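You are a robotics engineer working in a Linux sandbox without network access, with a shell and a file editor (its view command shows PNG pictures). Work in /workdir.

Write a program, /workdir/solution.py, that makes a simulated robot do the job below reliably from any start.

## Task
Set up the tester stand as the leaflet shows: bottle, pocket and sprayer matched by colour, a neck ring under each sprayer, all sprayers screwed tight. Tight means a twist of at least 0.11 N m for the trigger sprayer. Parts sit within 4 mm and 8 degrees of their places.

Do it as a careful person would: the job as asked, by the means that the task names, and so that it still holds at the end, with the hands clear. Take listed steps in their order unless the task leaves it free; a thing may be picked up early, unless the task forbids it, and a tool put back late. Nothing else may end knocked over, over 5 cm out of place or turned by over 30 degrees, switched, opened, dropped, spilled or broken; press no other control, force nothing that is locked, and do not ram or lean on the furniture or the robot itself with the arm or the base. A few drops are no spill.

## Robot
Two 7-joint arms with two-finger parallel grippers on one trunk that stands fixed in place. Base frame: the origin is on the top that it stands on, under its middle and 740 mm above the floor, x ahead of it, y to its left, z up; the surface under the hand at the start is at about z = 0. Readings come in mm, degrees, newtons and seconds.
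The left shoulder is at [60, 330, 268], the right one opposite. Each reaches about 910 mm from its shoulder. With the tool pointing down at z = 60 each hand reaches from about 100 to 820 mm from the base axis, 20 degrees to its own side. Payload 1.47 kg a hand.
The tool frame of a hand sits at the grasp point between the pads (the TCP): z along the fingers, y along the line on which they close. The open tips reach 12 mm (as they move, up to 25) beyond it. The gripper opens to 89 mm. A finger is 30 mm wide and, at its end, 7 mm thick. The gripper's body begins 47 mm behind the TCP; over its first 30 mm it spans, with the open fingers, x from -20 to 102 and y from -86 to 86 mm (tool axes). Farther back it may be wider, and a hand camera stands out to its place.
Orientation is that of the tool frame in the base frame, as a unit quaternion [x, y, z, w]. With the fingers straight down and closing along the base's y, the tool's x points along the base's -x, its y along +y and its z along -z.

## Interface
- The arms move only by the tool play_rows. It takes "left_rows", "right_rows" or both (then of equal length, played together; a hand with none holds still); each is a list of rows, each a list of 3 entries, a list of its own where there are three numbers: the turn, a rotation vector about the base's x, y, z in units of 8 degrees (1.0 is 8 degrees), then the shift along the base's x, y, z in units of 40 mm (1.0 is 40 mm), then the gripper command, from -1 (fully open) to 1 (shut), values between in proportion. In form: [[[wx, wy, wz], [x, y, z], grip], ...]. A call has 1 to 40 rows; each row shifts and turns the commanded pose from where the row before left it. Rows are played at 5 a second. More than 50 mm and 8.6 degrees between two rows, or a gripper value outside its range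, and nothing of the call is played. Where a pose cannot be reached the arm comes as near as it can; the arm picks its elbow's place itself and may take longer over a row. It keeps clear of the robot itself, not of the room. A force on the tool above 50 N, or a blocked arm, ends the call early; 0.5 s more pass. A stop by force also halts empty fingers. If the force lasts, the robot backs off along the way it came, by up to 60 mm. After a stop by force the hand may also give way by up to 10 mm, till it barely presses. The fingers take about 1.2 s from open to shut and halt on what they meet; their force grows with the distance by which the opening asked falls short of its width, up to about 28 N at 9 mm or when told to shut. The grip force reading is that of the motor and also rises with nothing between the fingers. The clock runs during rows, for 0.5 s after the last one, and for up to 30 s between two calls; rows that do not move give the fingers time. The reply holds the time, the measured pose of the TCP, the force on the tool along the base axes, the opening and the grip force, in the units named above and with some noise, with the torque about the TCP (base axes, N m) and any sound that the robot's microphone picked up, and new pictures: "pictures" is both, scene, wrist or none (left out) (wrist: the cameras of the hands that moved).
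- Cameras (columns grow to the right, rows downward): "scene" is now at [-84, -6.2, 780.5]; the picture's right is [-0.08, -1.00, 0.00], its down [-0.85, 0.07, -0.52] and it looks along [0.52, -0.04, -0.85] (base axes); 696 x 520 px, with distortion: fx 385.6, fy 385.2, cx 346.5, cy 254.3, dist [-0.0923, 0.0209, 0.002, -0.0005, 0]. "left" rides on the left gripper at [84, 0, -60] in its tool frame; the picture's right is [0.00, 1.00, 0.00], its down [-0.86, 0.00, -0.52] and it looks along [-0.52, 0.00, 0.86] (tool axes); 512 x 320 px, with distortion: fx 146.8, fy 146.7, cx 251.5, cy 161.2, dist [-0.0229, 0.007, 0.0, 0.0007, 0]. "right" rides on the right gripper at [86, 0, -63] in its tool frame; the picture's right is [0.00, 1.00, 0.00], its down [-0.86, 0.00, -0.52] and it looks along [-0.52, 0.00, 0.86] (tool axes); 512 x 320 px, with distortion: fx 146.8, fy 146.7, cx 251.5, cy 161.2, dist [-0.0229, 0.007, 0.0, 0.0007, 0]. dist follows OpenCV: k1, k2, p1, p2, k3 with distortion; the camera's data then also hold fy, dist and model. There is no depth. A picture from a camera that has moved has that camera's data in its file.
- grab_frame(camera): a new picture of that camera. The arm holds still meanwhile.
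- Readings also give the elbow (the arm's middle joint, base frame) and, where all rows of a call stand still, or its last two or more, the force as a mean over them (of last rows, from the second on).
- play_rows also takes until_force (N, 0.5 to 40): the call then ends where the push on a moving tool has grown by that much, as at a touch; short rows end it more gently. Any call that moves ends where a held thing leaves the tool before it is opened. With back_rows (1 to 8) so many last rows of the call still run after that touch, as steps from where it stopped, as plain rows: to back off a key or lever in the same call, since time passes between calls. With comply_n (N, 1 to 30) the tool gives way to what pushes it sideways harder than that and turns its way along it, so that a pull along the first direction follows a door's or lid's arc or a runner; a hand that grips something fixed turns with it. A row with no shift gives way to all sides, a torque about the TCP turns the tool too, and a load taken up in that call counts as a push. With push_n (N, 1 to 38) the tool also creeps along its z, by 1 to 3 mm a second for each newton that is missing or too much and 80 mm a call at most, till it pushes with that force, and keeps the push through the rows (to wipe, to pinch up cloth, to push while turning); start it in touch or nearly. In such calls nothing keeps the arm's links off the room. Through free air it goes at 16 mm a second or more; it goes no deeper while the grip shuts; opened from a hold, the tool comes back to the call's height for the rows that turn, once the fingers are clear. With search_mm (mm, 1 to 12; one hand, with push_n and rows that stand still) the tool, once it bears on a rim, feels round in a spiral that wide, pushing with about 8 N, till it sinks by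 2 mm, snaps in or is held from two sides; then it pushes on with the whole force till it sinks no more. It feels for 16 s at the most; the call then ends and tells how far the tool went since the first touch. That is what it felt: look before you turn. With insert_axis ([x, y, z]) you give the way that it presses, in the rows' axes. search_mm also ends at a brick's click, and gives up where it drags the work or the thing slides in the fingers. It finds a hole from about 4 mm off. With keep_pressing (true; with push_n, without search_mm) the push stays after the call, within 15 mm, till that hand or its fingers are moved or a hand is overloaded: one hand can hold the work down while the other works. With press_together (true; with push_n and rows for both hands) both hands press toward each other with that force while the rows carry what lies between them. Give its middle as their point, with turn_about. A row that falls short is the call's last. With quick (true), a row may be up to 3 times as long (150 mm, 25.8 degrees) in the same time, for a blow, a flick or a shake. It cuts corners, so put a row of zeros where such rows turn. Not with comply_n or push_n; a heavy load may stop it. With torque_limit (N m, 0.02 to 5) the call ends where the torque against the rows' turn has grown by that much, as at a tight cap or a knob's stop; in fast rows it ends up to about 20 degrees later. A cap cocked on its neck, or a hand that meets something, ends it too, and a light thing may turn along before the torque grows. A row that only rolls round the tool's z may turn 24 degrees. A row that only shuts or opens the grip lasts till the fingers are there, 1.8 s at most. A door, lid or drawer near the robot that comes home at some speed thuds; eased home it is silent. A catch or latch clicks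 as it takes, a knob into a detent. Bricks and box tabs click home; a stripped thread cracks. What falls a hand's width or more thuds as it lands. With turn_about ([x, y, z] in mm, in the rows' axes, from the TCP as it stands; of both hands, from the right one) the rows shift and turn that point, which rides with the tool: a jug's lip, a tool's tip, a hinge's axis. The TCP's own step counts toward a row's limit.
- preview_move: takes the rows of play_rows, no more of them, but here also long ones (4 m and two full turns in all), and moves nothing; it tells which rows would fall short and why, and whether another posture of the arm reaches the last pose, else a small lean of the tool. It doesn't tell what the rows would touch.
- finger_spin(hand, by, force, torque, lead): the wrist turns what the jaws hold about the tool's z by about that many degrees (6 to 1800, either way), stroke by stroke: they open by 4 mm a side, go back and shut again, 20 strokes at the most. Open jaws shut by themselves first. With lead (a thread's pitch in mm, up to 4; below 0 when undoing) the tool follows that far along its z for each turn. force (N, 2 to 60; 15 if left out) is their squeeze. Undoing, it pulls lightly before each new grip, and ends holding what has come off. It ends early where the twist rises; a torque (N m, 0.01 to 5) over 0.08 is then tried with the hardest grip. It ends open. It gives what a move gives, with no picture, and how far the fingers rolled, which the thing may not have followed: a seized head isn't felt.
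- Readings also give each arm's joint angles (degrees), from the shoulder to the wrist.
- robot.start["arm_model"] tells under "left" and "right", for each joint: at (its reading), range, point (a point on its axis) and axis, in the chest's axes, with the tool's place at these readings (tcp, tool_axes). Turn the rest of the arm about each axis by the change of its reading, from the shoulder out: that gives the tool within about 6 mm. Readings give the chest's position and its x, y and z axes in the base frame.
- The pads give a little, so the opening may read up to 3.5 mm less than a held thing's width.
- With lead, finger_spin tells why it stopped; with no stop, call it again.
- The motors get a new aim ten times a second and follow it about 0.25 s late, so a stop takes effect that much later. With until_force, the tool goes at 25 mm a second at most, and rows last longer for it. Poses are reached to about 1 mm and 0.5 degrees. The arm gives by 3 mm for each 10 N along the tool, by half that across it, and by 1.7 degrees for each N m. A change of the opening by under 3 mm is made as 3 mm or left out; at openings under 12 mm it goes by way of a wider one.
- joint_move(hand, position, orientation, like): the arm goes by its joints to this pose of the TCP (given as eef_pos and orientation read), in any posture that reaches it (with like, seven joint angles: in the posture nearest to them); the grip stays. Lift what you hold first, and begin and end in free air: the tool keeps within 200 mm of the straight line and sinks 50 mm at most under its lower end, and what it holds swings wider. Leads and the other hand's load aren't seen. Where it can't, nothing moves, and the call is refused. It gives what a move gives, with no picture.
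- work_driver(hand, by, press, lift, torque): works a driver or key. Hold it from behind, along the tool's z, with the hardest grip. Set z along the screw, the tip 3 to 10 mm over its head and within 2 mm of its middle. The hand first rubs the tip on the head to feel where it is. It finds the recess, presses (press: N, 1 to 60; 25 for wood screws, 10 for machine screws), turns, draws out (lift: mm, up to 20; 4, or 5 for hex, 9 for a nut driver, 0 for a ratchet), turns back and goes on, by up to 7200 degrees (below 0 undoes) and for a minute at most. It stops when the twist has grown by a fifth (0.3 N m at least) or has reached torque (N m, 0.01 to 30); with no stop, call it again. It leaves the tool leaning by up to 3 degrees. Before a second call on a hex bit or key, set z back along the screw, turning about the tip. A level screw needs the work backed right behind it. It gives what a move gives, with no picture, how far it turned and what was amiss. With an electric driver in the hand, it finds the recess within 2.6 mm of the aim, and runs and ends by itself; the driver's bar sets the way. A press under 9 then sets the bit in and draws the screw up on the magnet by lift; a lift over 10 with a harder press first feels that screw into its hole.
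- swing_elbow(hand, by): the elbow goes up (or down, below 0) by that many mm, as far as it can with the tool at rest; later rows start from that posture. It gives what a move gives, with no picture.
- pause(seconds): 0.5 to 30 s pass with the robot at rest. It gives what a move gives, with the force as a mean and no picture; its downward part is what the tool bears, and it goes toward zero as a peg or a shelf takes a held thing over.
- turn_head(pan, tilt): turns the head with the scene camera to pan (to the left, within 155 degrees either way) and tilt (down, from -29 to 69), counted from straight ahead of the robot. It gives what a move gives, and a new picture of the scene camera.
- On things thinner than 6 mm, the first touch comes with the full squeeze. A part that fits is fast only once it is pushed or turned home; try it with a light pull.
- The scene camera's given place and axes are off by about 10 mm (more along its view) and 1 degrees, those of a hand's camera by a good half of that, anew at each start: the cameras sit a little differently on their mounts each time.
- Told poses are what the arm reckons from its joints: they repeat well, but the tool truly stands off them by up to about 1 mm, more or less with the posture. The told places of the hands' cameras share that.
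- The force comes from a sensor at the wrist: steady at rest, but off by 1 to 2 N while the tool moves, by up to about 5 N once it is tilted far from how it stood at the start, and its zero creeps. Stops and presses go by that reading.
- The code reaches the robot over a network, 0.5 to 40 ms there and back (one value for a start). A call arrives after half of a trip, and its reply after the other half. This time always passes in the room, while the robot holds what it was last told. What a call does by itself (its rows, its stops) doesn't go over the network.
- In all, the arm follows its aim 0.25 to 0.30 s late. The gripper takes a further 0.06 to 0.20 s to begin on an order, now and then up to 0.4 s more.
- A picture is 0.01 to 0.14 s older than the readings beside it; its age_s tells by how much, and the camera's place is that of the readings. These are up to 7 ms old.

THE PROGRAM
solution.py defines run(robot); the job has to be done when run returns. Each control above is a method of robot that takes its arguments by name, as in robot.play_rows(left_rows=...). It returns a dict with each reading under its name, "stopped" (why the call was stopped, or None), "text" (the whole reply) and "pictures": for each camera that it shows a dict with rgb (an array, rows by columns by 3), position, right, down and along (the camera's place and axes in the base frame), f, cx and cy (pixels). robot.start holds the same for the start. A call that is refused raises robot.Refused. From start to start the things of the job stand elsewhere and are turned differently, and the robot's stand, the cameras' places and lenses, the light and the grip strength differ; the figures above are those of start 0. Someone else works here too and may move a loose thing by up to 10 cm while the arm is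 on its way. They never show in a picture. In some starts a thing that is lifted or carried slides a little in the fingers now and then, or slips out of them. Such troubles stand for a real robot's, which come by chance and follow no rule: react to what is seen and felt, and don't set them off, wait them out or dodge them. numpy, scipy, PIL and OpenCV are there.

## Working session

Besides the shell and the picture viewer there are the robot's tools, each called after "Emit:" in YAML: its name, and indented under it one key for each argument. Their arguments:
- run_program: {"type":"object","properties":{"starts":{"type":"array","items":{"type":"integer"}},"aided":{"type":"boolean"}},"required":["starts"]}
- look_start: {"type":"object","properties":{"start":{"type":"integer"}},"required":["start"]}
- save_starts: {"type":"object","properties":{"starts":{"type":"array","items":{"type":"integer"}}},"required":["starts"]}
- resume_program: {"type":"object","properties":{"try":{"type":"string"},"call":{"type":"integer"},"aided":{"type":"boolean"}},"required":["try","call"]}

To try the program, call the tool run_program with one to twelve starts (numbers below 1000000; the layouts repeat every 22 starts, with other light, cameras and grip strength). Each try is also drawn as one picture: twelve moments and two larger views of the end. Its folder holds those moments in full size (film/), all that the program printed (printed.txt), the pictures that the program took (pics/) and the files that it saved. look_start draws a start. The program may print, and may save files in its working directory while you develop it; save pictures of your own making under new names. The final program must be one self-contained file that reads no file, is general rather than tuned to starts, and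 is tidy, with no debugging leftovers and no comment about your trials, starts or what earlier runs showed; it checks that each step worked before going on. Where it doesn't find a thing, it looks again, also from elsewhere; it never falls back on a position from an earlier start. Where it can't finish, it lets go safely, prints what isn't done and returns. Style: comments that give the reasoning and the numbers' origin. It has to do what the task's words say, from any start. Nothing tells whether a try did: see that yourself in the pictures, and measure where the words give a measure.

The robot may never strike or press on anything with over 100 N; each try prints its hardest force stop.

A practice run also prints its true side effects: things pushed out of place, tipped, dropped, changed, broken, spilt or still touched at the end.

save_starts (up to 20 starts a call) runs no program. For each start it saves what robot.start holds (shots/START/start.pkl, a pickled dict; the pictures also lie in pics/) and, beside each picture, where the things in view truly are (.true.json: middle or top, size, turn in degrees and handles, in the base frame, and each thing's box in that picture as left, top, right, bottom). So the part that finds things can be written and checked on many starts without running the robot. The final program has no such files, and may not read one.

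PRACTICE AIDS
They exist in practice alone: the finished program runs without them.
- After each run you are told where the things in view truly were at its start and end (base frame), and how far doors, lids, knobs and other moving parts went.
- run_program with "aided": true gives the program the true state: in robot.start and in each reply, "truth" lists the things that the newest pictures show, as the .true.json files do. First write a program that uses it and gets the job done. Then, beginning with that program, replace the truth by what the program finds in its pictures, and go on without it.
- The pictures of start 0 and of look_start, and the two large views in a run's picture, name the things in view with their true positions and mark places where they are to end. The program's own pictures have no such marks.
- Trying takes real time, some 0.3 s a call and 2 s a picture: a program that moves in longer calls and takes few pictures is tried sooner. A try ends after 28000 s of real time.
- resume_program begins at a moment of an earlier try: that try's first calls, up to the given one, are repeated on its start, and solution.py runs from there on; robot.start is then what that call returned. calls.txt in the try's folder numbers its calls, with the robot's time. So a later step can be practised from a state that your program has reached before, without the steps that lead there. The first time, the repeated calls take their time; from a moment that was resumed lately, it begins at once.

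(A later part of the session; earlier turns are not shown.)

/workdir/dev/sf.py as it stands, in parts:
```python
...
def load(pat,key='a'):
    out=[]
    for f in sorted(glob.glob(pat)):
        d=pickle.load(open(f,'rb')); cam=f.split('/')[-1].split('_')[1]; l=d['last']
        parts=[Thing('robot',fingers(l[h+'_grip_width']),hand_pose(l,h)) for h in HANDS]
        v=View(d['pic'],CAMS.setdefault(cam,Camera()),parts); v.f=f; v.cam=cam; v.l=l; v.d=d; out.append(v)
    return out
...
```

```bash
cd /workdir && cat dev/s3_view.py dev/sf.py dev/m3.py
```

```text
from s1_geom import *  #DEV

# ---------------------------------------------------------------- pictures

def features(colours):
    """Chromaticity, which shading leaves alone, and a little brightness for the grey things."""
    total = colours.sum(-1, keepdims=True)
    return np.concatenate([(colours - total / 3) / (total + 0.25), 0.06 * total], -1)


EXPECTED = features(np.array(list(LOOKS.values())))


class Camera:
    """Holds what a camera's told pose is off by, as a pose in the camera's own frame."""

    def __init__(self):
        self.error = np.eye(4)


class View:
    """One picture, with the parts of the robot that were about when it was taken."""

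    def __init__(self, picture, camera, robot_parts):
        axes = np.array([picture['right'], picture['down'], picture['along']], float).T
        self.told = shift(*picture['position'])
        self.told[:3, :3] = Rotation.from_matrix(axes).as_matrix()
        self.camera, self.robot_parts = camera, robot_parts
        self.lens = np.array([[picture['f'], 0, picture['cx']], [0, picture['fy'], picture['cy']], [0, 0, 1.0]])
        self.distortion = np.array(picture['dist'], float)
        self.size = np.array(picture['rgb'].shape[1::-1])
        rgb = picture['rgb'].astype(np.float32)
        self.image = rgb / self.table_colour(rgb)

    @property
    def pose(self):
        return self.told @ self.camera.error

    @property
    def eye(self):
        return self.pose[:3, 3]

    def project(self, points):
        pose = self.pose
        local = (np.asarray(points, float) - pose[:3, 3]) @ pose[:3, :3]
        # Points behind the lens are pushed far out of the picture.
        x, y = (np.where(local[..., 2] > 1, np.clip(local[..., k] / np.maximum(local[..., 2], 1), -3, 3), 3)
                for k in (0, 1))
        k1, k2, p1, p2, k3 = self.distortion
        r = x * x + y * y
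        gain = 1 + r * (k1 + r * (k2 + r * k3))
        bent = np.stack([x * gain + 2 * p1 * x * y + p2 * (r + 2 * x * x),
                         y * gain + p1 * (r + 2 * y * y) + 2 * p2 * x * y], -1)
        return bent * self.lens.diagonal()[:2] + self.lens[:2, 2]

    def rays(self, pixels):
        flat = cv2.undistortPoints(np.asarray(pixels, float).reshape(-1, 1, 2), self.lens, self.distortion)
        return unit(np.c_[flat[:, 0], np.ones(len(flat))] @ self.pose[:3, :3].T)

    def within(self, pixels, border=0):
        return np.all((pixels >= border) & (pixels <= self.size - 1 - border), -1)

    def table_colour(self, rgb):
        """The table fills most of the work area and is brighter than most of what lies on it."""
        grid = np.stack(np.meshgrid(np.arange(0, 620, 10.0), np.arange(-600, 700, 10.0), [0.0]), -1).reshape(-1, 3)
        pixels = self.project(grid)
        seen = self.within(pixels)
        seen[seen] = np.isinf(cast(self.eye, unit(grid[seen] - self.eye), self.robot_parts)[0])
        u, v = pixels[seen].astype(int).T
        colours = rgb[v, u] if len(u) > 200 else rgb.reshape(-1, 3)
        low, high = np.percentile(colours.sum(1), (45, 85))
        return np.median(colours[(colours.sum(1) >= low) & (colours.sum(1) <= high)], 0)

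    def outline(self, thing, others):
        """Visible points on the thing's edges where two materials meet, about 2 px apart.

        Gives the points, their pixels, the edges' normals there and the colour step expected along those.
        """
        shape, eye = thing.shape, self.eye
        front = ((moved(inverse(thing.pose), eye) - shape.centres) * shape.normals).sum(1) > 0
        a, b = front[shape.edges[:, 2]], front[shape.edges[:, 3]]
        edges = shape.edges[(a != b) | (a & b & shape.creased)]
        start, end = (moved(thing.pose, shape.corners[edges[:, k]]) for k in (0, 1))
        length = np.minimum(np.linalg.norm(self.project(start) - self.project(end), axis=1), 200)
        total = np.cumsum(length)
        along = np.arange(1.0, total[-1] if len(total) else 0, 2.0)
        edge = np.searchsorted(total, along)
        points = end[edge] + (start[edge] - end[edge]) * ((total[edge] - along) / length[edge])[:, None]
        keep = self.within(self.project(points), 4)
        points, edge = points[keep], edge[keep]
        distance = np.linalg.norm(points - eye, axis=1)
        ray, direction = unit(points - eye), unit(end[edge] - start[edge])
        aside = unit(np.cross(ray, direction)) / self.lens[0, 0]
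        depth, material = cast(eye, unit(np.vstack([ray, ray - aside, ray + aside])),
                               [thing, *others, *self.robot_parts])
        material = material.reshape(3, -1)
        keep = ((depth[:len(ray)] > distance - 1.5) & (material[1] != material[2])
                & np.all(material[1:] < MATERIAL['print'], 0))
        pixels = self.project(points)
        tangent = unit(self.project(points + 0.1 * direction) - pixels)
        normal = np.c_[-tangent[:, 1], tangent[:, 0]]
        normal *= np.sign(((self.project(points + aside * distance[:, None]) - pixels) * normal).sum(1))[:, None]
        return points[keep], pixels[keep], normal[keep], (EXPECTED[material[2]] - EXPECTED[material[1]])[keep]

    def find_edges(self, pixels, normal, expected, reach):
        """Along each normal, the offset of the likeliest edge within reach, and how much it is worth (0..1)."""
        offsets = np.arange(-reach - 1.5, reach + 1.6, 0.25)
        line = pixels[:, None] + normal[:, None] * offsets[:, None]
        profile = 0
        for step in (-1, 0, 1):
            spots = (line + step * normal[:, None, ::-1] * (1, -1)).astype(np.float32)
            profile += cv2.remap(self.image, spots, None, cv2.INTER_CUBIC, borderMode=cv2.BORDER_REPLICATE) / 3
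        profile = np.maximum(profile, 0)
        slope = np.linalg.norm(profile[:, 8:-4] - profile[:, 4:-8], axis=2)
        change = features(profile[:, 12:]) - features(profile[:, :-12])
        agreement = np.clip((unit(change) * unit(expected)[:, None]).sum(2), 0, 1) ** 2
        # Pale things are lighter or darker than the table as the light falls, so any step will do.
        agreement[np.linalg.norm(expected, axis=1) < 0.04] = 0.7
        offsets = offsets[6:-6]
        peak = np.zeros(slope.shape, bool)
        peak[:, 1:-1] = (slope[:, 1:-1] >= slope[:, :-2]) & (slope[:, 1:-1] > slope[:, 2:])
        score = peak * np.sqrt(slope) * agreement * np.exp(-(offsets / reach) ** 2)
        row, best = np.arange(len(score)), np.clip(score.argmax(1), 1, len(offsets) - 2)
        before, top, after = (slope[row, best + k] for k in (-1, 0, 1))
        fine = np.clip(0.5 * (before - after) / np.minimum(before - 2 * top + after, -1e-6), -1, 1)
        # Grain alone makes slopes of up to about 0.03 of the table's brightness.
        worth = np.clip((top - 0.03) / 0.07, 0, 1) * np.minimum(agreement[row, best] / 0.6, 1)
        return offsets[best] + 0.25 * fine, worth * (score[row, best] > 0)

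# dev: shape fitting with free dimensions
from s3_view import *
import pickle,glob
CAMS={}
def hand_pose(l,h):
    p=shift(*l[h+'_eef_pos']); p[:3,:3]=Rotation.from_quat(l[h+'_orientation']).as_matrix(); return p
def tipz(w): return 12+math.sqrt(55**2-(35.465-(88.8-w)/2)**2)-42.04
def fingers(w,g=2):
    t=tipz(w); P=[]
    for s in (1,-1):
        for a,y0,y1,z0,z1 in [(30,0,8,t-13,t),(30,0,13,t-38,t-12),(34,-3,26,t-52,t-36),(34,-w/2,42,t-90,t-50)]:
            P.append(('robot',block(a+2*g,y1-y0+2*g,z0-g,z1+g,0,s*(w/2+(y0+y1)/2))))
    P.append(('robot',block(50,110,-77,-45)))
    return Shape(*P)
def load(pat,key='a'):
    out=[]
    for f in sorted(glob.glob(pat)):
        d=pickle.load(open(f,'rb')); cam=f.split('/')[-1].split('_')[1]; l=d['last']
        parts=[Thing('robot',fingers(l[h+'_grip_width']),hand_pose(l,h)) for h in HANDS]
        v=View(d['pic'],CAMS.setdefault(cam,Camera()),parts); v.f=f; v.cam=cam; v.l=l; v.d=d; out.append(v)
    return out
def setcal(P):
    for c,cam in CAMS.items(): cam.error=twist([P.get(f'{c}{i}',0) for i in range(6)])
def fit(build,P,free,views,reaches=(4,3,2,2,1.5,1.5),prior=0.05,quiet=False):
    "build(P,view)->(list of fitted things, list of others); point motion by nearest edge parametrisation"
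    P=dict(P)
    for k in free: P.setdefault(k,0.)
    x0=np.array([P[k] for k in free],float); x=x0.copy()
    for reach in reaches:
        setcal(P); obs=[]
        for v in views:
            th,ot=build(P,v)
            for i,t in enumerate(th):
                pts,uv,nr,ex=v.outline(t,ot+th[:i]+th[i+1:])
                if not len(pts): continue
                off,w=v.find_edges(uv,nr,ex,reach)
                C=moved(t.pose,t.shape.corners); A,B=C[t.shape.edges[:,0]],C[t.shape.edges[:,1]]; D=B-A
                s=np.clip(((pts[:,None]-A)*D).sum(2)/np.maximum((D*D).sum(1),1e-9),0,1)
                e=np.linalg.norm(A+D*s[...,None]-pts[:,None],axis=2).argmin(1); s=s[np.arange(len(e)),e][:,None]
                sg=np.sign(ex[:,3])*(np.abs(ex[:,3])>0.04)
                obs.append((v,i,t.shape.edges[e,0],t.shape.edges[e,1],s,uv+nr*off[:,None],nr,sg,w))
        def res(x):
            Q=dict(P); Q.update(zip(free,x)); setcal(Q); r=[]; last=None
            for v,i,a,b,s,tg,nr,sg,w in obs:
                if v is not last and (last is None or getattr(build,'perview',0)): th=build(Q,v)[0]
                last=v; C=moved(th[i].pose,th[i].shape.corners)
                r.append(((v.project(C[a]*(1-s)+C[b]*s)-tg)*nr).sum(1)+sg*Q.get('bias'+v.cam,0))
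            return np.concatenate(r)
        W=np.concatenate([o[-1] for o in obs]); r=res(x)
        J=np.array([(res(x+0.01*np.eye(len(x))[i])-r)/0.01 for i in range(len(x))]).T
        dx=np.zeros(len(x))
        for _ in range(6):
            w=W/(1+((r+J@dx)/(0.3*reach))**2)
            A=(J.T*w)@J+prior*np.eye(len(x)); dx=-np.linalg.solve(A,(J.T*w)@r+prior*(x-x0))
        x=x+dx; P.update(zip(free,x))
    setcal(P)
    if not quiet:
        sd=0.5*np.sqrt(np.diag(np.linalg.inv(A)))
        print('rms %.3f n %d/%d'%(np.sqrt((w*(r+J@dx)**2).sum()/w.sum()),w.sum(),len(w)),' '.join(f'{k}={P[k]:.2f}' + (f'(±{s:.1f})' if s>.3 else '') for k,s in zip(free,sd)))
    return P
def tile(v,th,ot,size=500,pad=8):
    o=[v.outline(t,ot+th[:i]+th[i+1:]) for i,t in enumerate(th)]
    uv=np.vstack([a[1] for a in o]); nr=np.vstack([a[2] for a in o]); ex=np.vstack([a[3] for a in o])
    if not len(uv): return np.zeros((size,size,3),np.uint8)
    off,w=v.find_edges(uv,nr,ex,1.5)
    c=(uv.min(0)+uv.max(0))/2; h=(uv.max(0)-uv.min(0)).max()/2+pad; k=size/2/h*(1 if v.size[0]>600 else -1)
    im=cv2.warpAffine(np.clip(v.image[:,:,::-1]*190,0,255).astype(np.uint8),np.array([[k,0,size/2-k*c[0]],[0,k,size/2-k*c[1]]]),(size,size),flags=cv2.INTER_CUBIC)
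    for p,g in zip(size/2+k*(uv-c),(w>0.4)&(np.abs(off)<0.8)): cv2.circle(im,(int(p[0]*16),int(p[1]*16)),18,(255,0,255) if g else (0,0,0),-1,cv2.LINE_AA,4)
    return im
def sheet(out,ims,cols):
    ims=list(ims)
    while len(ims)%cols: ims.append(np.zeros_like(ims[0]))
    cv2.imwrite(out,np.vstack([np.hstack(ims[i:i+cols]) for i in range(0,len(ims),cols)]))
def draw(out,build,P,views,cols=3,size=500):
    setcal(P); sheet(out,[tile(v,*build(P,v),size=size) for v in views],cols)
from sf import *
V=load('/workdir/runs/005_start20/snap*stand*')
def pocket(a,b,z0,h,x,y,wall,lip):
    return hollow(oblong(a,b,z0,x,y),oblong(a+2*wall,b+2*wall,z0,x,y),oblong(a+2*wall,b+2*wall,z0+h-4,x,y),oblong(a+2*lip,b+2*lip,z0+h,x,y),oblong(a,b,z0+h-3,x,y))
def stand(P,v):
    g=P.get
    parts=[('slate',block(g('pa'),g('pb'),0,g('ph'),g('px'))),('slate',block(g('ra'),g('rb'),g('ph'),g('rh'),g('rx')))]
    for c,sx,sy in (('white',-1,-1),('red',-1,1),('green',1,-1),('blue',1,1)):
        parts.append((c,pocket(g('a'),g('b'),g('ph') if sx<0 else g('rh'),g('h'),sx*g('dx'),sy*g('dy'),g('w'),g('lip'))))
    parts.append(('steel',pocket(g('sa'),g('sa'),g('ph'),g('sh'),g('sx'),0,g('sw'),g('slip'))))
    return [Thing('stand',Shape(*parts),shift(g('X'),g('Y'),0)@turn(Z,g('yaw')))],[]
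if __name__=='__main__':
    P=pickle.load(open('P20.pkl','rb'))
    P.update(pa=190,pb=225,ph=8,px=0,ra=66,rb=204,rh=38,rx=56,a=46,b=66,h=33,dx=56,dy=56,w=2.5,lip=3.5,sa=17,sh=37,sx=0,sw=3,slip=4,biasleft=0,biasright=0)
    cal=[f'{c}{i}' for c in ('left','right') for i in range(6)]
    P=fit(stand,P,cal+['X','Y','yaw'],V,(3,2))
    P=fit(stand,P,cal+[k for k in P if k not in cal and k not in('Z',)],V,(2,2,1.5,1.5,1.2))
    P=fit(stand,dict(P,ph=8,rh=38),cal+[k for k in P if k not in cal and k not in('Z','ph','rh')],V,(2,2,1.5,1.5,1.2))
    pickle.dump(P,open('P20b.pkl','wb'))
    draw('../v/a.png',stand,P,[V[i] for i in (0,1,2,4,5,8)],size=520)
```

```bash
cd /workdir && cat dev/lib0.py dev/kin0.py dev/show.py
```

```text
import numpy as np, cv2, pickle, math
from scipy.spatial.transform import Rotation as Rot

def unit(v):
    v=np.asarray(v,float); return v/np.linalg.norm(v)
def Rz(d): return Rot.from_euler('z',d,degrees=True).as_matrix()
def Ry(d): return Rot.from_euler('y',d,degrees=True).as_matrix()
def Rx(d): return Rot.from_euler('x',d,degrees=True).as_matrix()
DOWN=np.diag([-1.,1.,-1.])
class Bot:
    def __init__(s,robot):
        s.r=robot; s.last=robot.start; s.grip={'left':-1.,'right':-1.}
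        s.n=0; s.log=[]
    def pose(s,h):
        return np.array(s.last[h+'_eef_pos'],float), Rot.from_quat(s.last[h+'_orientation']).as_matrix()
    def call(s,name,**k):
        r=getattr(s.r,name)(**k)
        if 'left_eef_pos' in r: s.last=r
        return r
    def show(s,h,tag=''):
        r=s.last
        print(tag,'t',r['time'],h,r[h+'_eef_pos'],r[h+'_orientation'],'F',r[h+'_ft_force'],'T',r[h+'_torque'],'w',r[h+'_grip_width'],r[h+'_grasp_force'],'q',r[h+'_joint angles'],'stop',r['stopped'])
    def rows(s,h,p,R=None,step=35.,astep=7.,start=None):
        p0,R0=start or s.pose(h)
        if R is None: R=R0
        d=np.asarray(p,float)-p0; w=Rot.from_matrix(R@R0.T).as_rotvec(degrees=True)
        n=max(1,math.ceil(max(np.linalg.norm(d)/step,np.linalg.norm(w)/astep)))
        return [[list(w/n/8),list(d/n/40),s.grip[h]] for _ in range(n)]
    def go(s,h,p,R=None,step=35.,astep=7.,**k):
        rows=s.rows(h,p,R,step,astep)
        while rows:
            r=s.call('play_rows',**{h+'_rows':rows[:40]},**k); rows=rows[40:]
            if r['stopped']: break
        return r
    def setgrip(s,h,g,n=2):
        s.grip[h]=float(g)
        return s.call('play_rows',**{h+'_rows':[[[0,0,0],[0,0,0],float(g)]]*n})
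    def snap(s,cam,tag=''):
        r=s.r.grab_frame(camera=cam)
        pic=r['pictures'][cam]
        pickle.dump(dict(pic=pic,last={k:v for k,v in s.last.items() if k!='pictures'},truth=r.get('truth')),open(f'snap{s.n:03d}_{cam}_{tag}.pkl','wb'))
        s.n+=1
        return pic
    def look(s,h,target,dist,az,el,**k):
        "camera looks at target from dist, along azimuth az, pitched down by el"
        R=Rz(az)@Ry(-(58.8-el))@DOWN
        along=R@np.array([-0.518,0,0.855])
        c=np.asarray(target,float)-dist*along
        return s.go(h,c-R@np.array([84,0,-60.]),R,**k)
    def spin(s,h,deg,step=20):
        n=max(1,math.ceil(abs(deg)/step))
        return s.call('play_rows',**{h+'_rows':[[[0,0,deg/n/8],[0,0,0],s.grip[h]]]*n+[[[0,0,0],[0,0,0],s.grip[h]]]})
    def settle(s): s.call('pause',seconds=0.5)
    def truth(s,name):
        print('   truth',[(t['centre'],t['yaw'],t['tilt']) for t in s.last.get('truth',[]) if name in t['name']])
    def jm(s,h,p,R,like=None):
        k={} if like is None else dict(like=list(map(float,like)))
        r=s.call('joint_move',hand=h,position=list(map(float,p)),orientation=list(Rot.from_matrix(R).as_quat()),**k); s.show(h,'jm'); return r
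    def brief(s,h,tag=''):
        r=s.last; p,R=s.pose(h); yaw=np.degrees(np.arctan2(-R[1,0],-R[0,0]))
        tr=[(t['centre'],t['yaw'],t['tilt']) for t in r.get('truth',[]) if t['name'] in s.watch and np.hypot(*(np.array(t['centre'][:2])-p[:2]))<s.near]
        print(tag,r['time'],p,'yaw %.1f'%yaw,'F',r[h+'_ft_force'],'T',r[h+'_torque'],'w',r[h+'_grip_width'],'q7',r[h+'_joint angles'][6],tr,(r['stopped'] or '')[:150],r.get('sound',''))
    watch=('trigger sprayer','spray bottle'); near=40
import numpy as np, pickle
from scipy.spatial.transform import Rotation as Rot
class Arm:
    def __init__(s,start,h):
        m=start['arm_model'][h]; s.at=np.array(m['at']); s.lim=np.array(m['range']); c=np.array(start['chest position'])
        s.pt=np.array(m['point'])+c; s.ax=np.array(m['axis']); s.ax/=np.linalg.norm(s.ax,axis=1)[:,None]
        s.tcp=np.array(m['tcp'])+c; s.R=np.array(m['tool_axes']).T
        s.K=np.array([np.cross(np.eye(3),a) for a in s.ax]); s.K2=s.K@s.K
    def fk(s,q):
        q=np.atleast_2d(q); a=np.radians(q-s.at); n=len(q)
        R=np.broadcast_to(np.eye(3),(n,3,3)); t=np.zeros((n,3)); P=[];A=[]
        for i in range(7):
            p=R@s.pt[i]+t; P.append(p); A.append(R@s.ax[i])
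            R=R@(np.eye(3)+np.sin(a[:,i,None,None])*s.K[i]+(1-np.cos(a[:,i,None,None]))*s.K2[i]); t=p-R@s.pt[i]
        return R@s.tcp+t,R@s.R,np.stack(P,1),np.stack(A,1)
    def ik(s,p,R,q,it=40,W=np.ones(7),pref=None,k=0):
        q=np.atleast_2d(q).astype(float).copy()
        for _ in range(it):
            p0,R0,P,A=s.fk(q)
            e=np.c_[(p-p0)/200,Rot.from_matrix(R@R0.transpose(0,2,1)).as_rotvec()]
            J=np.concatenate([np.cross(A,p0[:,None]-P)/200,A],2).transpose(0,2,1)
            Ji=(W[:,None]*J.transpose(0,2,1))@np.linalg.inv((J*W)@J.transpose(0,2,1)+1e-4*np.eye(6))
            dq=(Ji@e[...,None])[...,0]
            if pref is not None:
                g=np.radians(pref-q)*k; dq+=g-(Ji@(J@g[...,None]))[...,0]
            dq*=np.minimum(1,0.3/np.maximum(np.abs(dq).max(1,keepdims=True),1e-9))
            q=np.clip(q+np.degrees(dq),s.lim[:,0],s.lim[:,1])
        return q,np.linalg.norm(e,axis=1)*200
import sys,pickle,cv2,numpy as np,glob
# usage: show.py out scale cols crop(x0,y0,x1,y1|-) rot files...
out,sc,cols,crop,rot=sys.argv[1],float(sys.argv[2]),int(sys.argv[3]),sys.argv[4],int(sys.argv[5])
ims=[]
for f in sys.argv[6:]:
    if f.endswith('.pkl'): im=pickle.load(open(f,'rb'))['pic']['rgb'][:,:,::-1]
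    else: im=cv2.imread(f)
    if crop!='-':
        x0,y0,x1,y1=map(int,crop.split(',')); im=im[y0:y1,x0:x1]
    if rot: im=im[::-1,::-1]
    g=np.clip(230/np.percentile(im,99.5),1,2.5)
    im=cv2.resize(np.clip(im*g,0,255).astype(np.uint8),None,fx=sc,fy=sc,interpolation=cv2.INTER_CUBIC)
    cv2.putText(im,f.split('/')[-1][:24],(3,14),0,0.45,(0,255,255),1)
    ims.append(im)
H=max(i.shape[0] for i in ims);W=max(i.shape[1] for i in ims)
ims=[cv2.copyMakeBorder(i,0,H-i.shape[0],0,W-i.shape[1],0) for i in ims]
while len(ims)%cols: ims.append(np.zeros_like(ims[0]))
cv2.imwrite(out,np.vstack([np.hstack(ims[i:i+cols]) for i in range(0,len(ims),cols)]))
```

View /workdir/v/a.png

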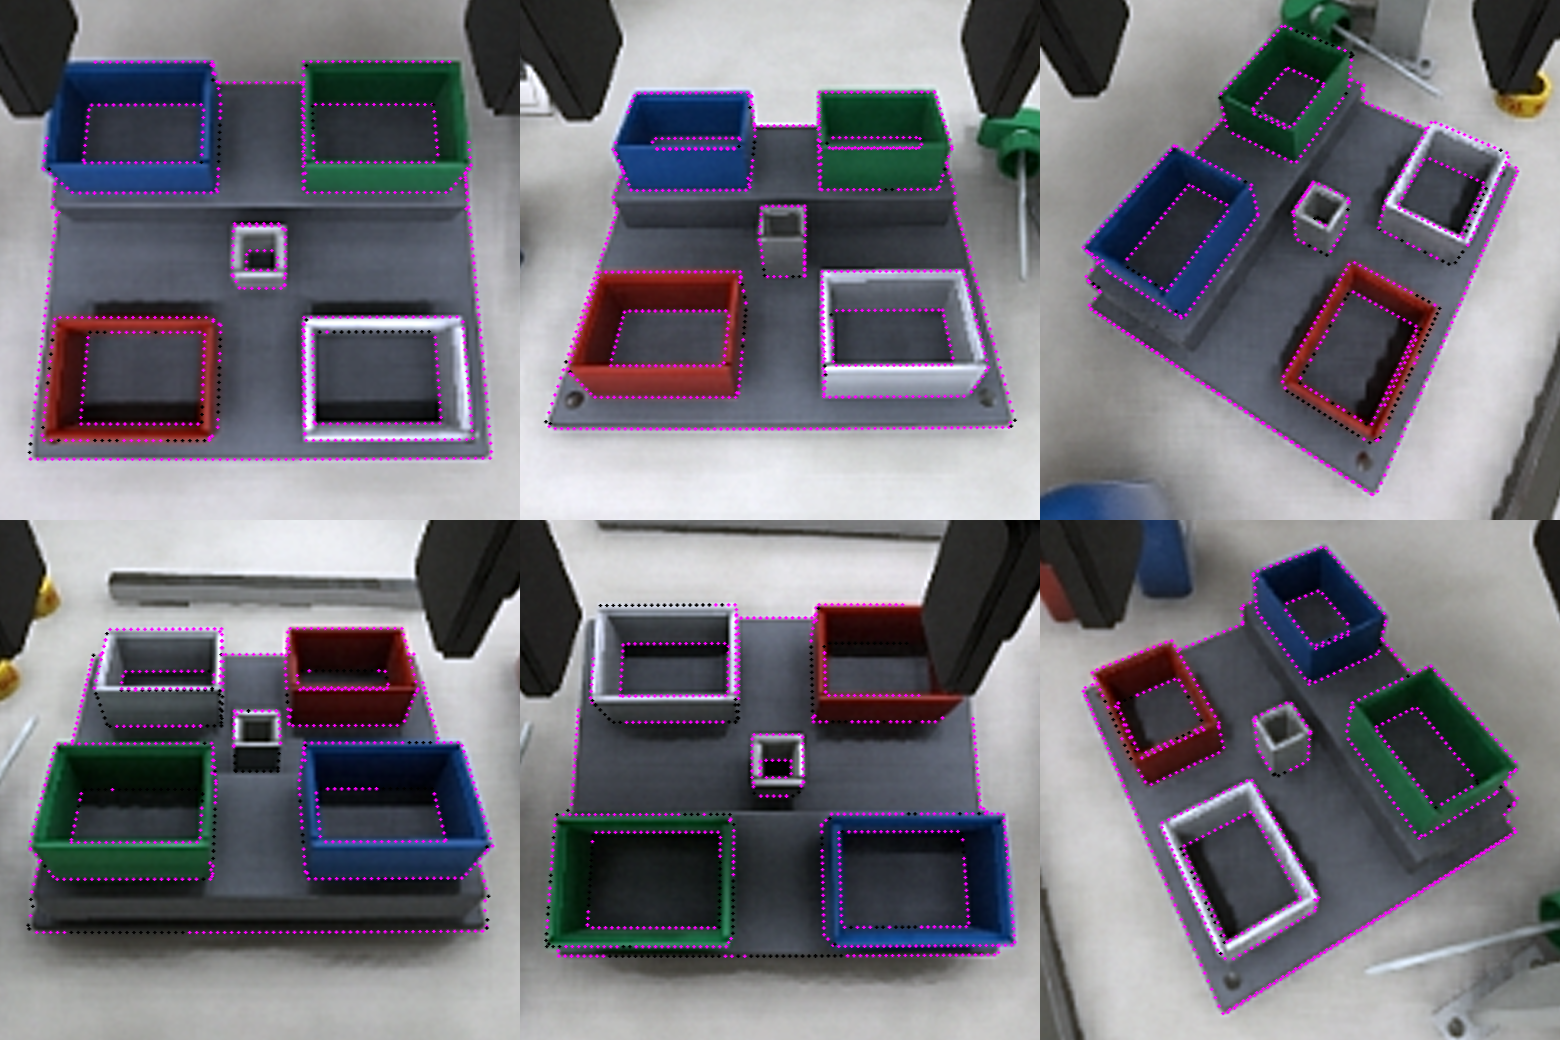

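View /workdir/start0/pics/000_scene.png

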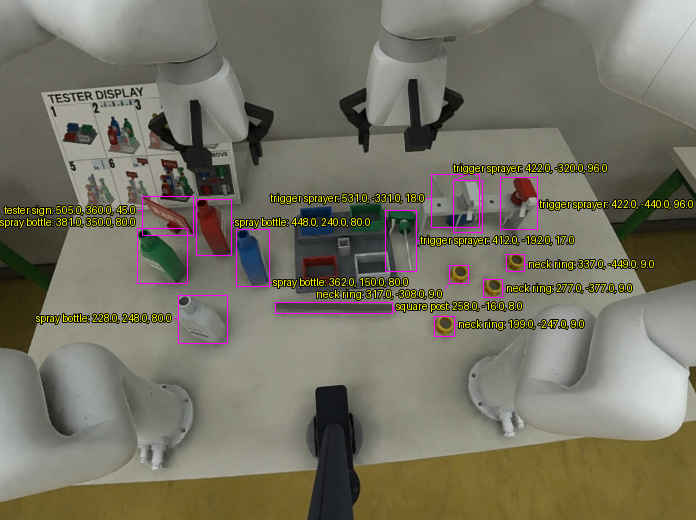

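```bash
cd /workdir && ls runs/005_start20 runs/006_start20 runs/007_start20 | grep -v '^$' | tr '\n' ' '; echo; cat shots/20/pics/000_scene.true.json | head -c 3000; python -c "
import pickle;print(pickle.load(open('dev/P20b.pkl','rb')))"
```

```text
runs/005_start20: calls.txt film film.png pics printed.txt snap000_right_stand.pkl snap001_right_stand.pkl snap002_right_stand.pkl snap003_right_stand.pkl snap004_right_stand.pkl snap005_right_stand.pkl snap006_right_stand.pkl snap007_right_rack.pkl snap008_right_rack.pkl snap009_right_rack.pkl snap010_right_ring.pkl snap011_left_stand.pkl snap012_left_stand.pkl snap013_left_stand.pkl snap014_left_stand.pkl snap015_left_stand.pkl snap016_left_bottles.pkl snap017_left_bottles.pkl snap018_left_bottles.pkl snap019_left_pre.pkl snap020_left_held.pkl snap021_left_held.pkl snap022_right_bottle.pkl snap023_right_bottle.pkl snap024_right_bottle.pkl snap025_right_bottle.pkl snap026_right_bottle.pkl snap027_right_bottle.pkl snap028_right_bottle.pkl snap029_right_bottle.pkl solution.py runs/006_start20: calls.txt film film.png pics printed.txt snap000_left_above.pkl snap001_left_in.pkl snap002_left_out.pkl snap003_right_ringpre.pkl snap004_right_ringheld.pkl snap005_right_ringheld.pkl snap006_left_ring.pkl snap007_left_ring.pkl snap008_right_ringabove.pkl snap009_right_ringon.pkl snap010_right_ringout.pkl snap011_right_sprpre.pkl snap012_right_sprheld.pkl snap013_right_sprheld.pkl snap014_left_spr.pkl snap015_left_spr.pkl snap016_left_spr.pkl snap017_left_spr.pkl snap018_left_spr.pkl snap019_left_spr.pkl snap020_left_spr.pkl snap021_left_spr.pkl snap022_left_spr.pkl solution.py runs/007_start20: calls.txt film film.png pics printed.txt snap000_right_red.pkl snap001_right_red.pkl snap002_right_rack.pkl snap003_right_rack.pkl snap004_right_rack.pkl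 snap005_right_ringabove.pkl snap006_right_ringon.pkl snap007_right_ringout.pkl snap008_right_sprheld.pkl snap009_right_sprabove.pkl snap010_left_spr.pkl snap011_left_spr.pkl snap012_left_spr.pkl solution.py 
{"time_s": 0.0, "things": [{"name": "spray bottle", "centre": [403.0, 251.0, 80.0], "size": [64.0, 44.0, 160.0], "yaw": 62.0, "tilt": 0, "foot_top_z": [0.0, 160.0], "box": [244, 169, 280, 225]}, {"name": "neck ring", "centre": [234.0, -126.0, 9.0], "size": [41.0, 39.0, 18.0], "yaw": 41.0, "tilt": 0, "foot_top_z": [0.0, 18.0], "box": [405, 285, 423, 303]}, {"name": "spray bottle", "centre": [350.0, 547.0, 80.0], "size": [64.0, 44.0, 160.0], "yaw": 48.0, "tilt": 0, "foot_top_z": [0.0, 160.0], "box": [109, 176, 161, 232]}, {"name": "neck ring", "centre": [253.0, -256.0, 9.0], "size": [41.0, 39.0, 18.0], "yaw": 77.0, "tilt": 0, "foot_top_z": [0.0, 18.0], "box": [462, 283, 481, 302]}, {"name": "spray bottle", "centre": [326.0, 266.0, 80.0], "size": [64.0, 44.0, 160.0], "yaw": -100.0, "tilt": 0, "foot_top_z": [0.0, 160.0], "box": [228, 197, 268, 250]}, {"name": "neck ring", "centre": [322.0, -137.0, 9.0], "size": [41.0, 39.0, 18.0], "yaw": -58.0, "tilt": 0, "foot_top_z": [0.0, 18.0], "box": [412, 251, 429, 268]}, {"name": "spray bottle", "centre": [310.0, 386.0, 80.0], "size": [64.0, 44.0, 160.0], "yaw": 47.0, "tilt": 0, "foot_top_z": [0.0, 160.0], "box": [173, 198, 216, 253]}, {"name": "neck ring", "centre": [146.0, -267.0, 9.0], "size": [41.0, 39.0, 18.0], "yaw": -51.0, "tilt": 0, "foot_top_z": [0.0, 18.0], "box": [468, 330, 489, 349]}, {"name": "square post", "centre": [228.0, 60.0, 8.0], "size": [16.0, 16.0, 250.0], "yaw": -101.0, "tilt": 90, "foot_top_z": [0.0, 16.0], "box": [277, 273, 388, 300]}, {"name": "tester sign", "centre": [494.0, 357.0, 45.0], "size": [130.0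, 25.0, 89.0], "yaw": -93.0, "tilt": 0, "foot_top_z": [0.0, 89.0], "box": [201, 156, 254, 187]}, {"name": "trigger sprayer", "centre": [422.0, -280.0, 96.0], "size": [31.0, 78.0, 163.0], "yaw": -90.0, "tilt": 0, "foot_top_z": [14.0, 177.0], "box": [479, 177, 512, 226]}, {"name": "trigger sprayer", "centre": [449.0, -116.0, 18.0], "size": [31.0, 78.0, 163.0], "yaw": 163.0, "tilt": 94, "foot_top_z": [-2.0, 39.0], "box": [400, 183, 430, 234]}, {"name": "trigger sprayer", "centre": [415.0, -424.0, 15.0], "size": [31.0, 78.0, 163.0], "yaw": -131.0, "tilt": 90, "foot_top_z": [-3.0, 33.0], "box": [508, 215, 553, 269]}, {"name": "trigger sprayer", "centre": [422.0, -220.0, 96.0], "size": [31.0, 78.0, 163.0], "yaw": -90.0, "tilt": 0, "foot_top_z": [14.0, 177.0], "box": [455, 174, 484, 223]}]}{'pa': np.float64(196.51260545664803), 'pb': np.float64(231.47589014715484), 'ph': 8, 'px': np.float64(0.1157325984188328), 'ra': np.float64(70.3780537476681), 'rb': np.float64(209.7653047984713), 'rh': 38, 'rx': np.float64(59.32302000555584), 'a': np.float64(45.91323010438565), 'b': np.float64(66.18701355486807), 'h': np.float64(33.871924045092406), 'dx': np.float64(58.4614426277263), 'dy': np.float64(58.49549600620051), 'w': np.float64(3.6522265394927667), 'sa': np.float64(17.450317324388745), 'sh': np.float64(36.496532984452415), 'sx': np.float64(-0.04436505016281085), 'sw': np.float64(3.3849762101790803), 'X': np.float64(400.3167344308197), 'Y': np.float64(49.66289920437083), 'Z': 0, 'yaw': np.float64(0.3001396367600171), 'left0': np.float64(9.38890974929778), 'left1': np.float64(-1.0497739744733952), 'left2': np.float64(-0.9656684072631287), 'left3': np.float64(-0.7195306757986379), 'left4': np.float64(-0.0217127517580119), 'left5': np.float64(-0.5364683467295485), 'right0': np.float64(-3.766315292472044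), 'right1': np.float64(-1.3176033021066007), 'right2': np.float64(-10.71851707735901), 'right3': np.float64(-0.23267209005587638), 'right4': np.float64(0.20842852800925152), 'right5': np.float64(-0.09111874848658427), 'lip': np.float64(4.178840107494377), 'slip': np.float64(3.8450267637253166), 'biasleft': np.float64(-0.05718712563135188), 'biasright': np.float64(-0.0958815272928517)}
```

```bash
cd /workdir && python dev/show.py v/a.png 1.6 2 - 1 runs/005_start20/snap016* runs/005_start20/snap017* runs/005_start20/snap018* runs/005_start20/snap019* runs/005_start20/snap007* runs/005_start20/snap008*
```

```text
(no output)
```

View /workdir/v/a.png

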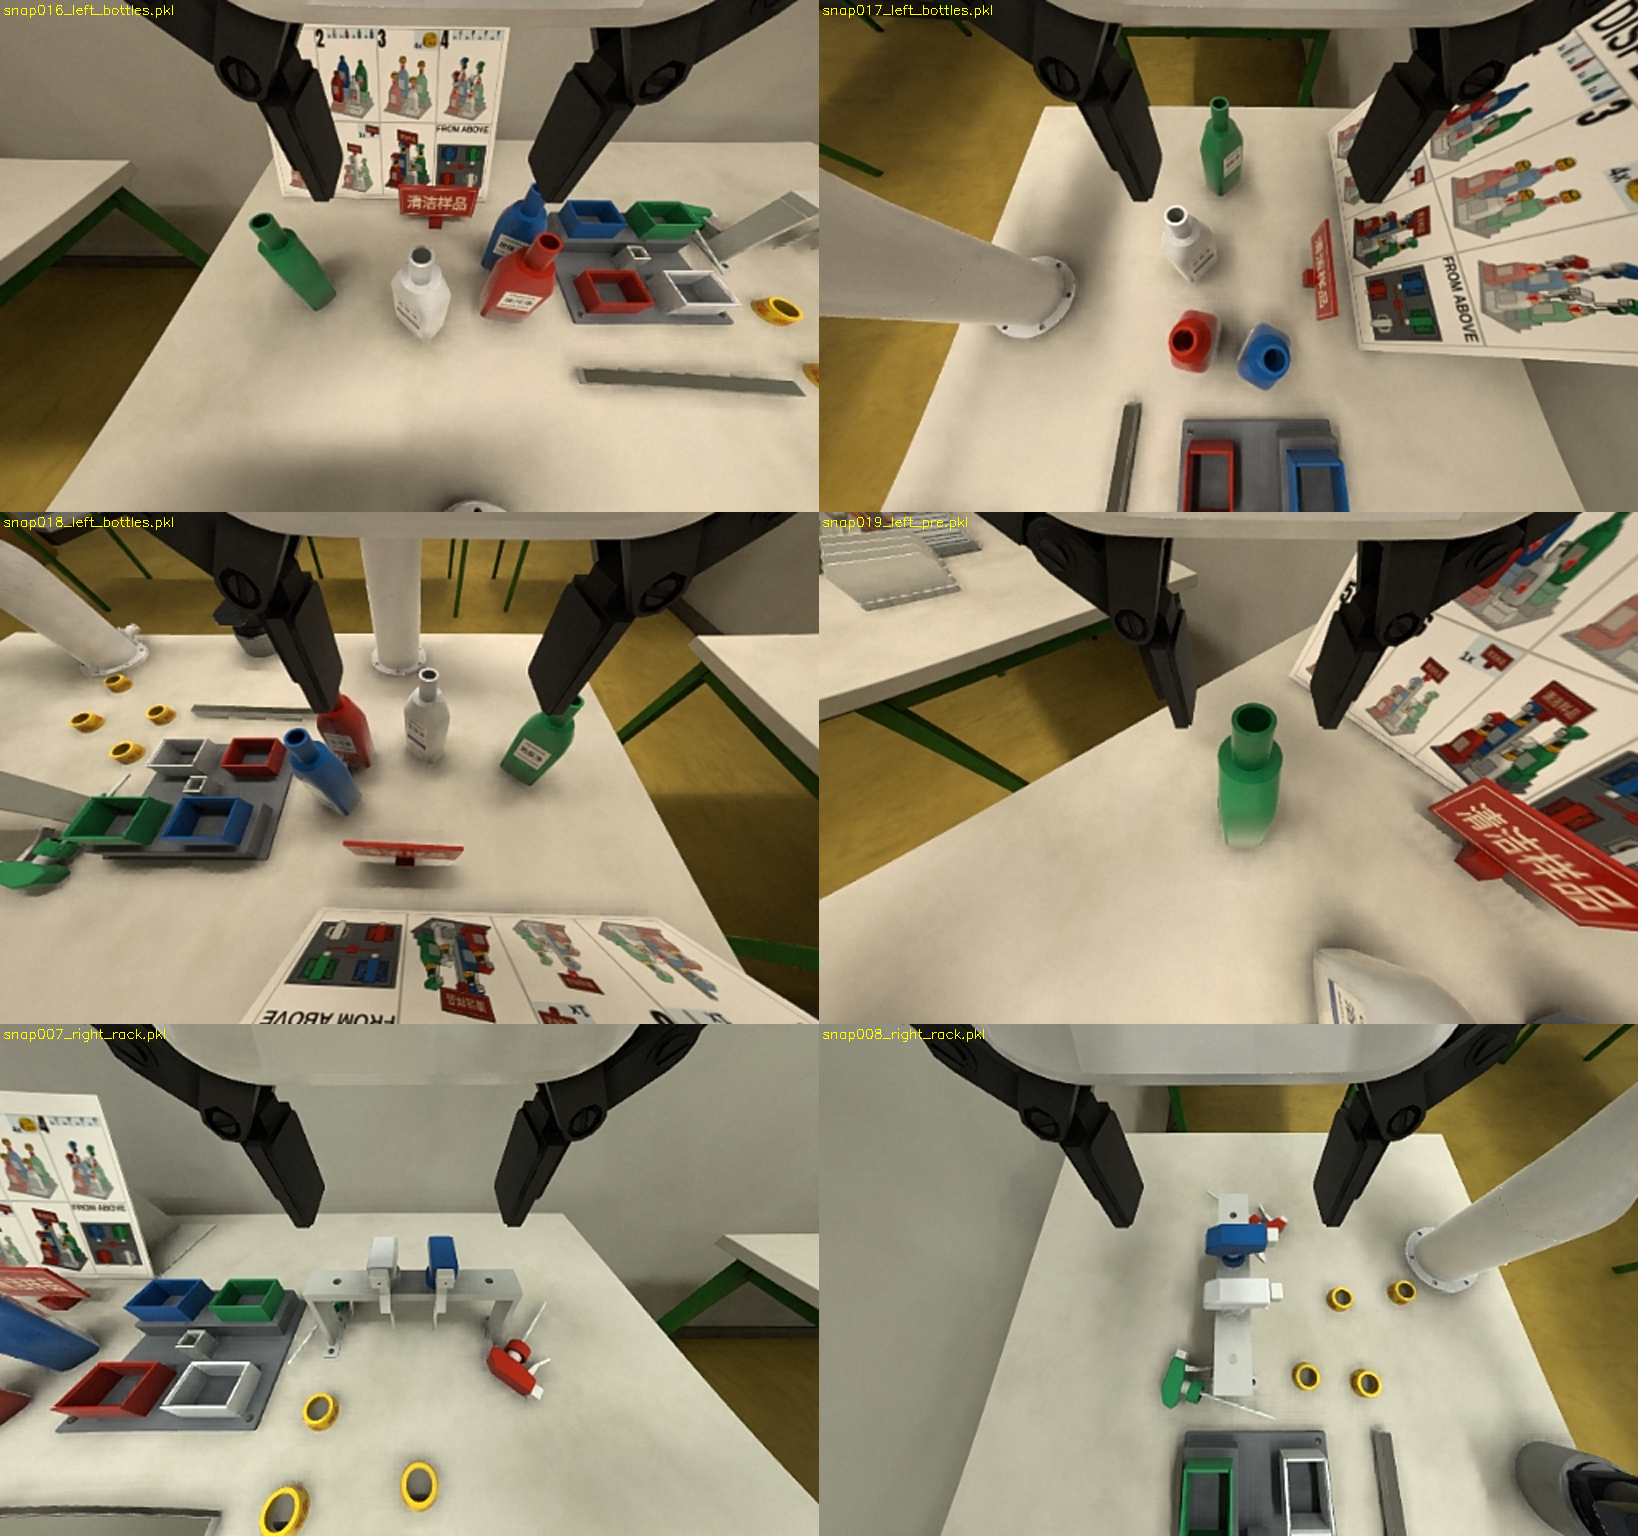

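```bash
cd /workdir && python dev/show.py v/a.png 1.1 3 - 1 runs/006_start20/snap01[4-9]* runs/006_start20/snap02* runs/005_start20/snap02[2-7]*
```

```text
(no output)
```

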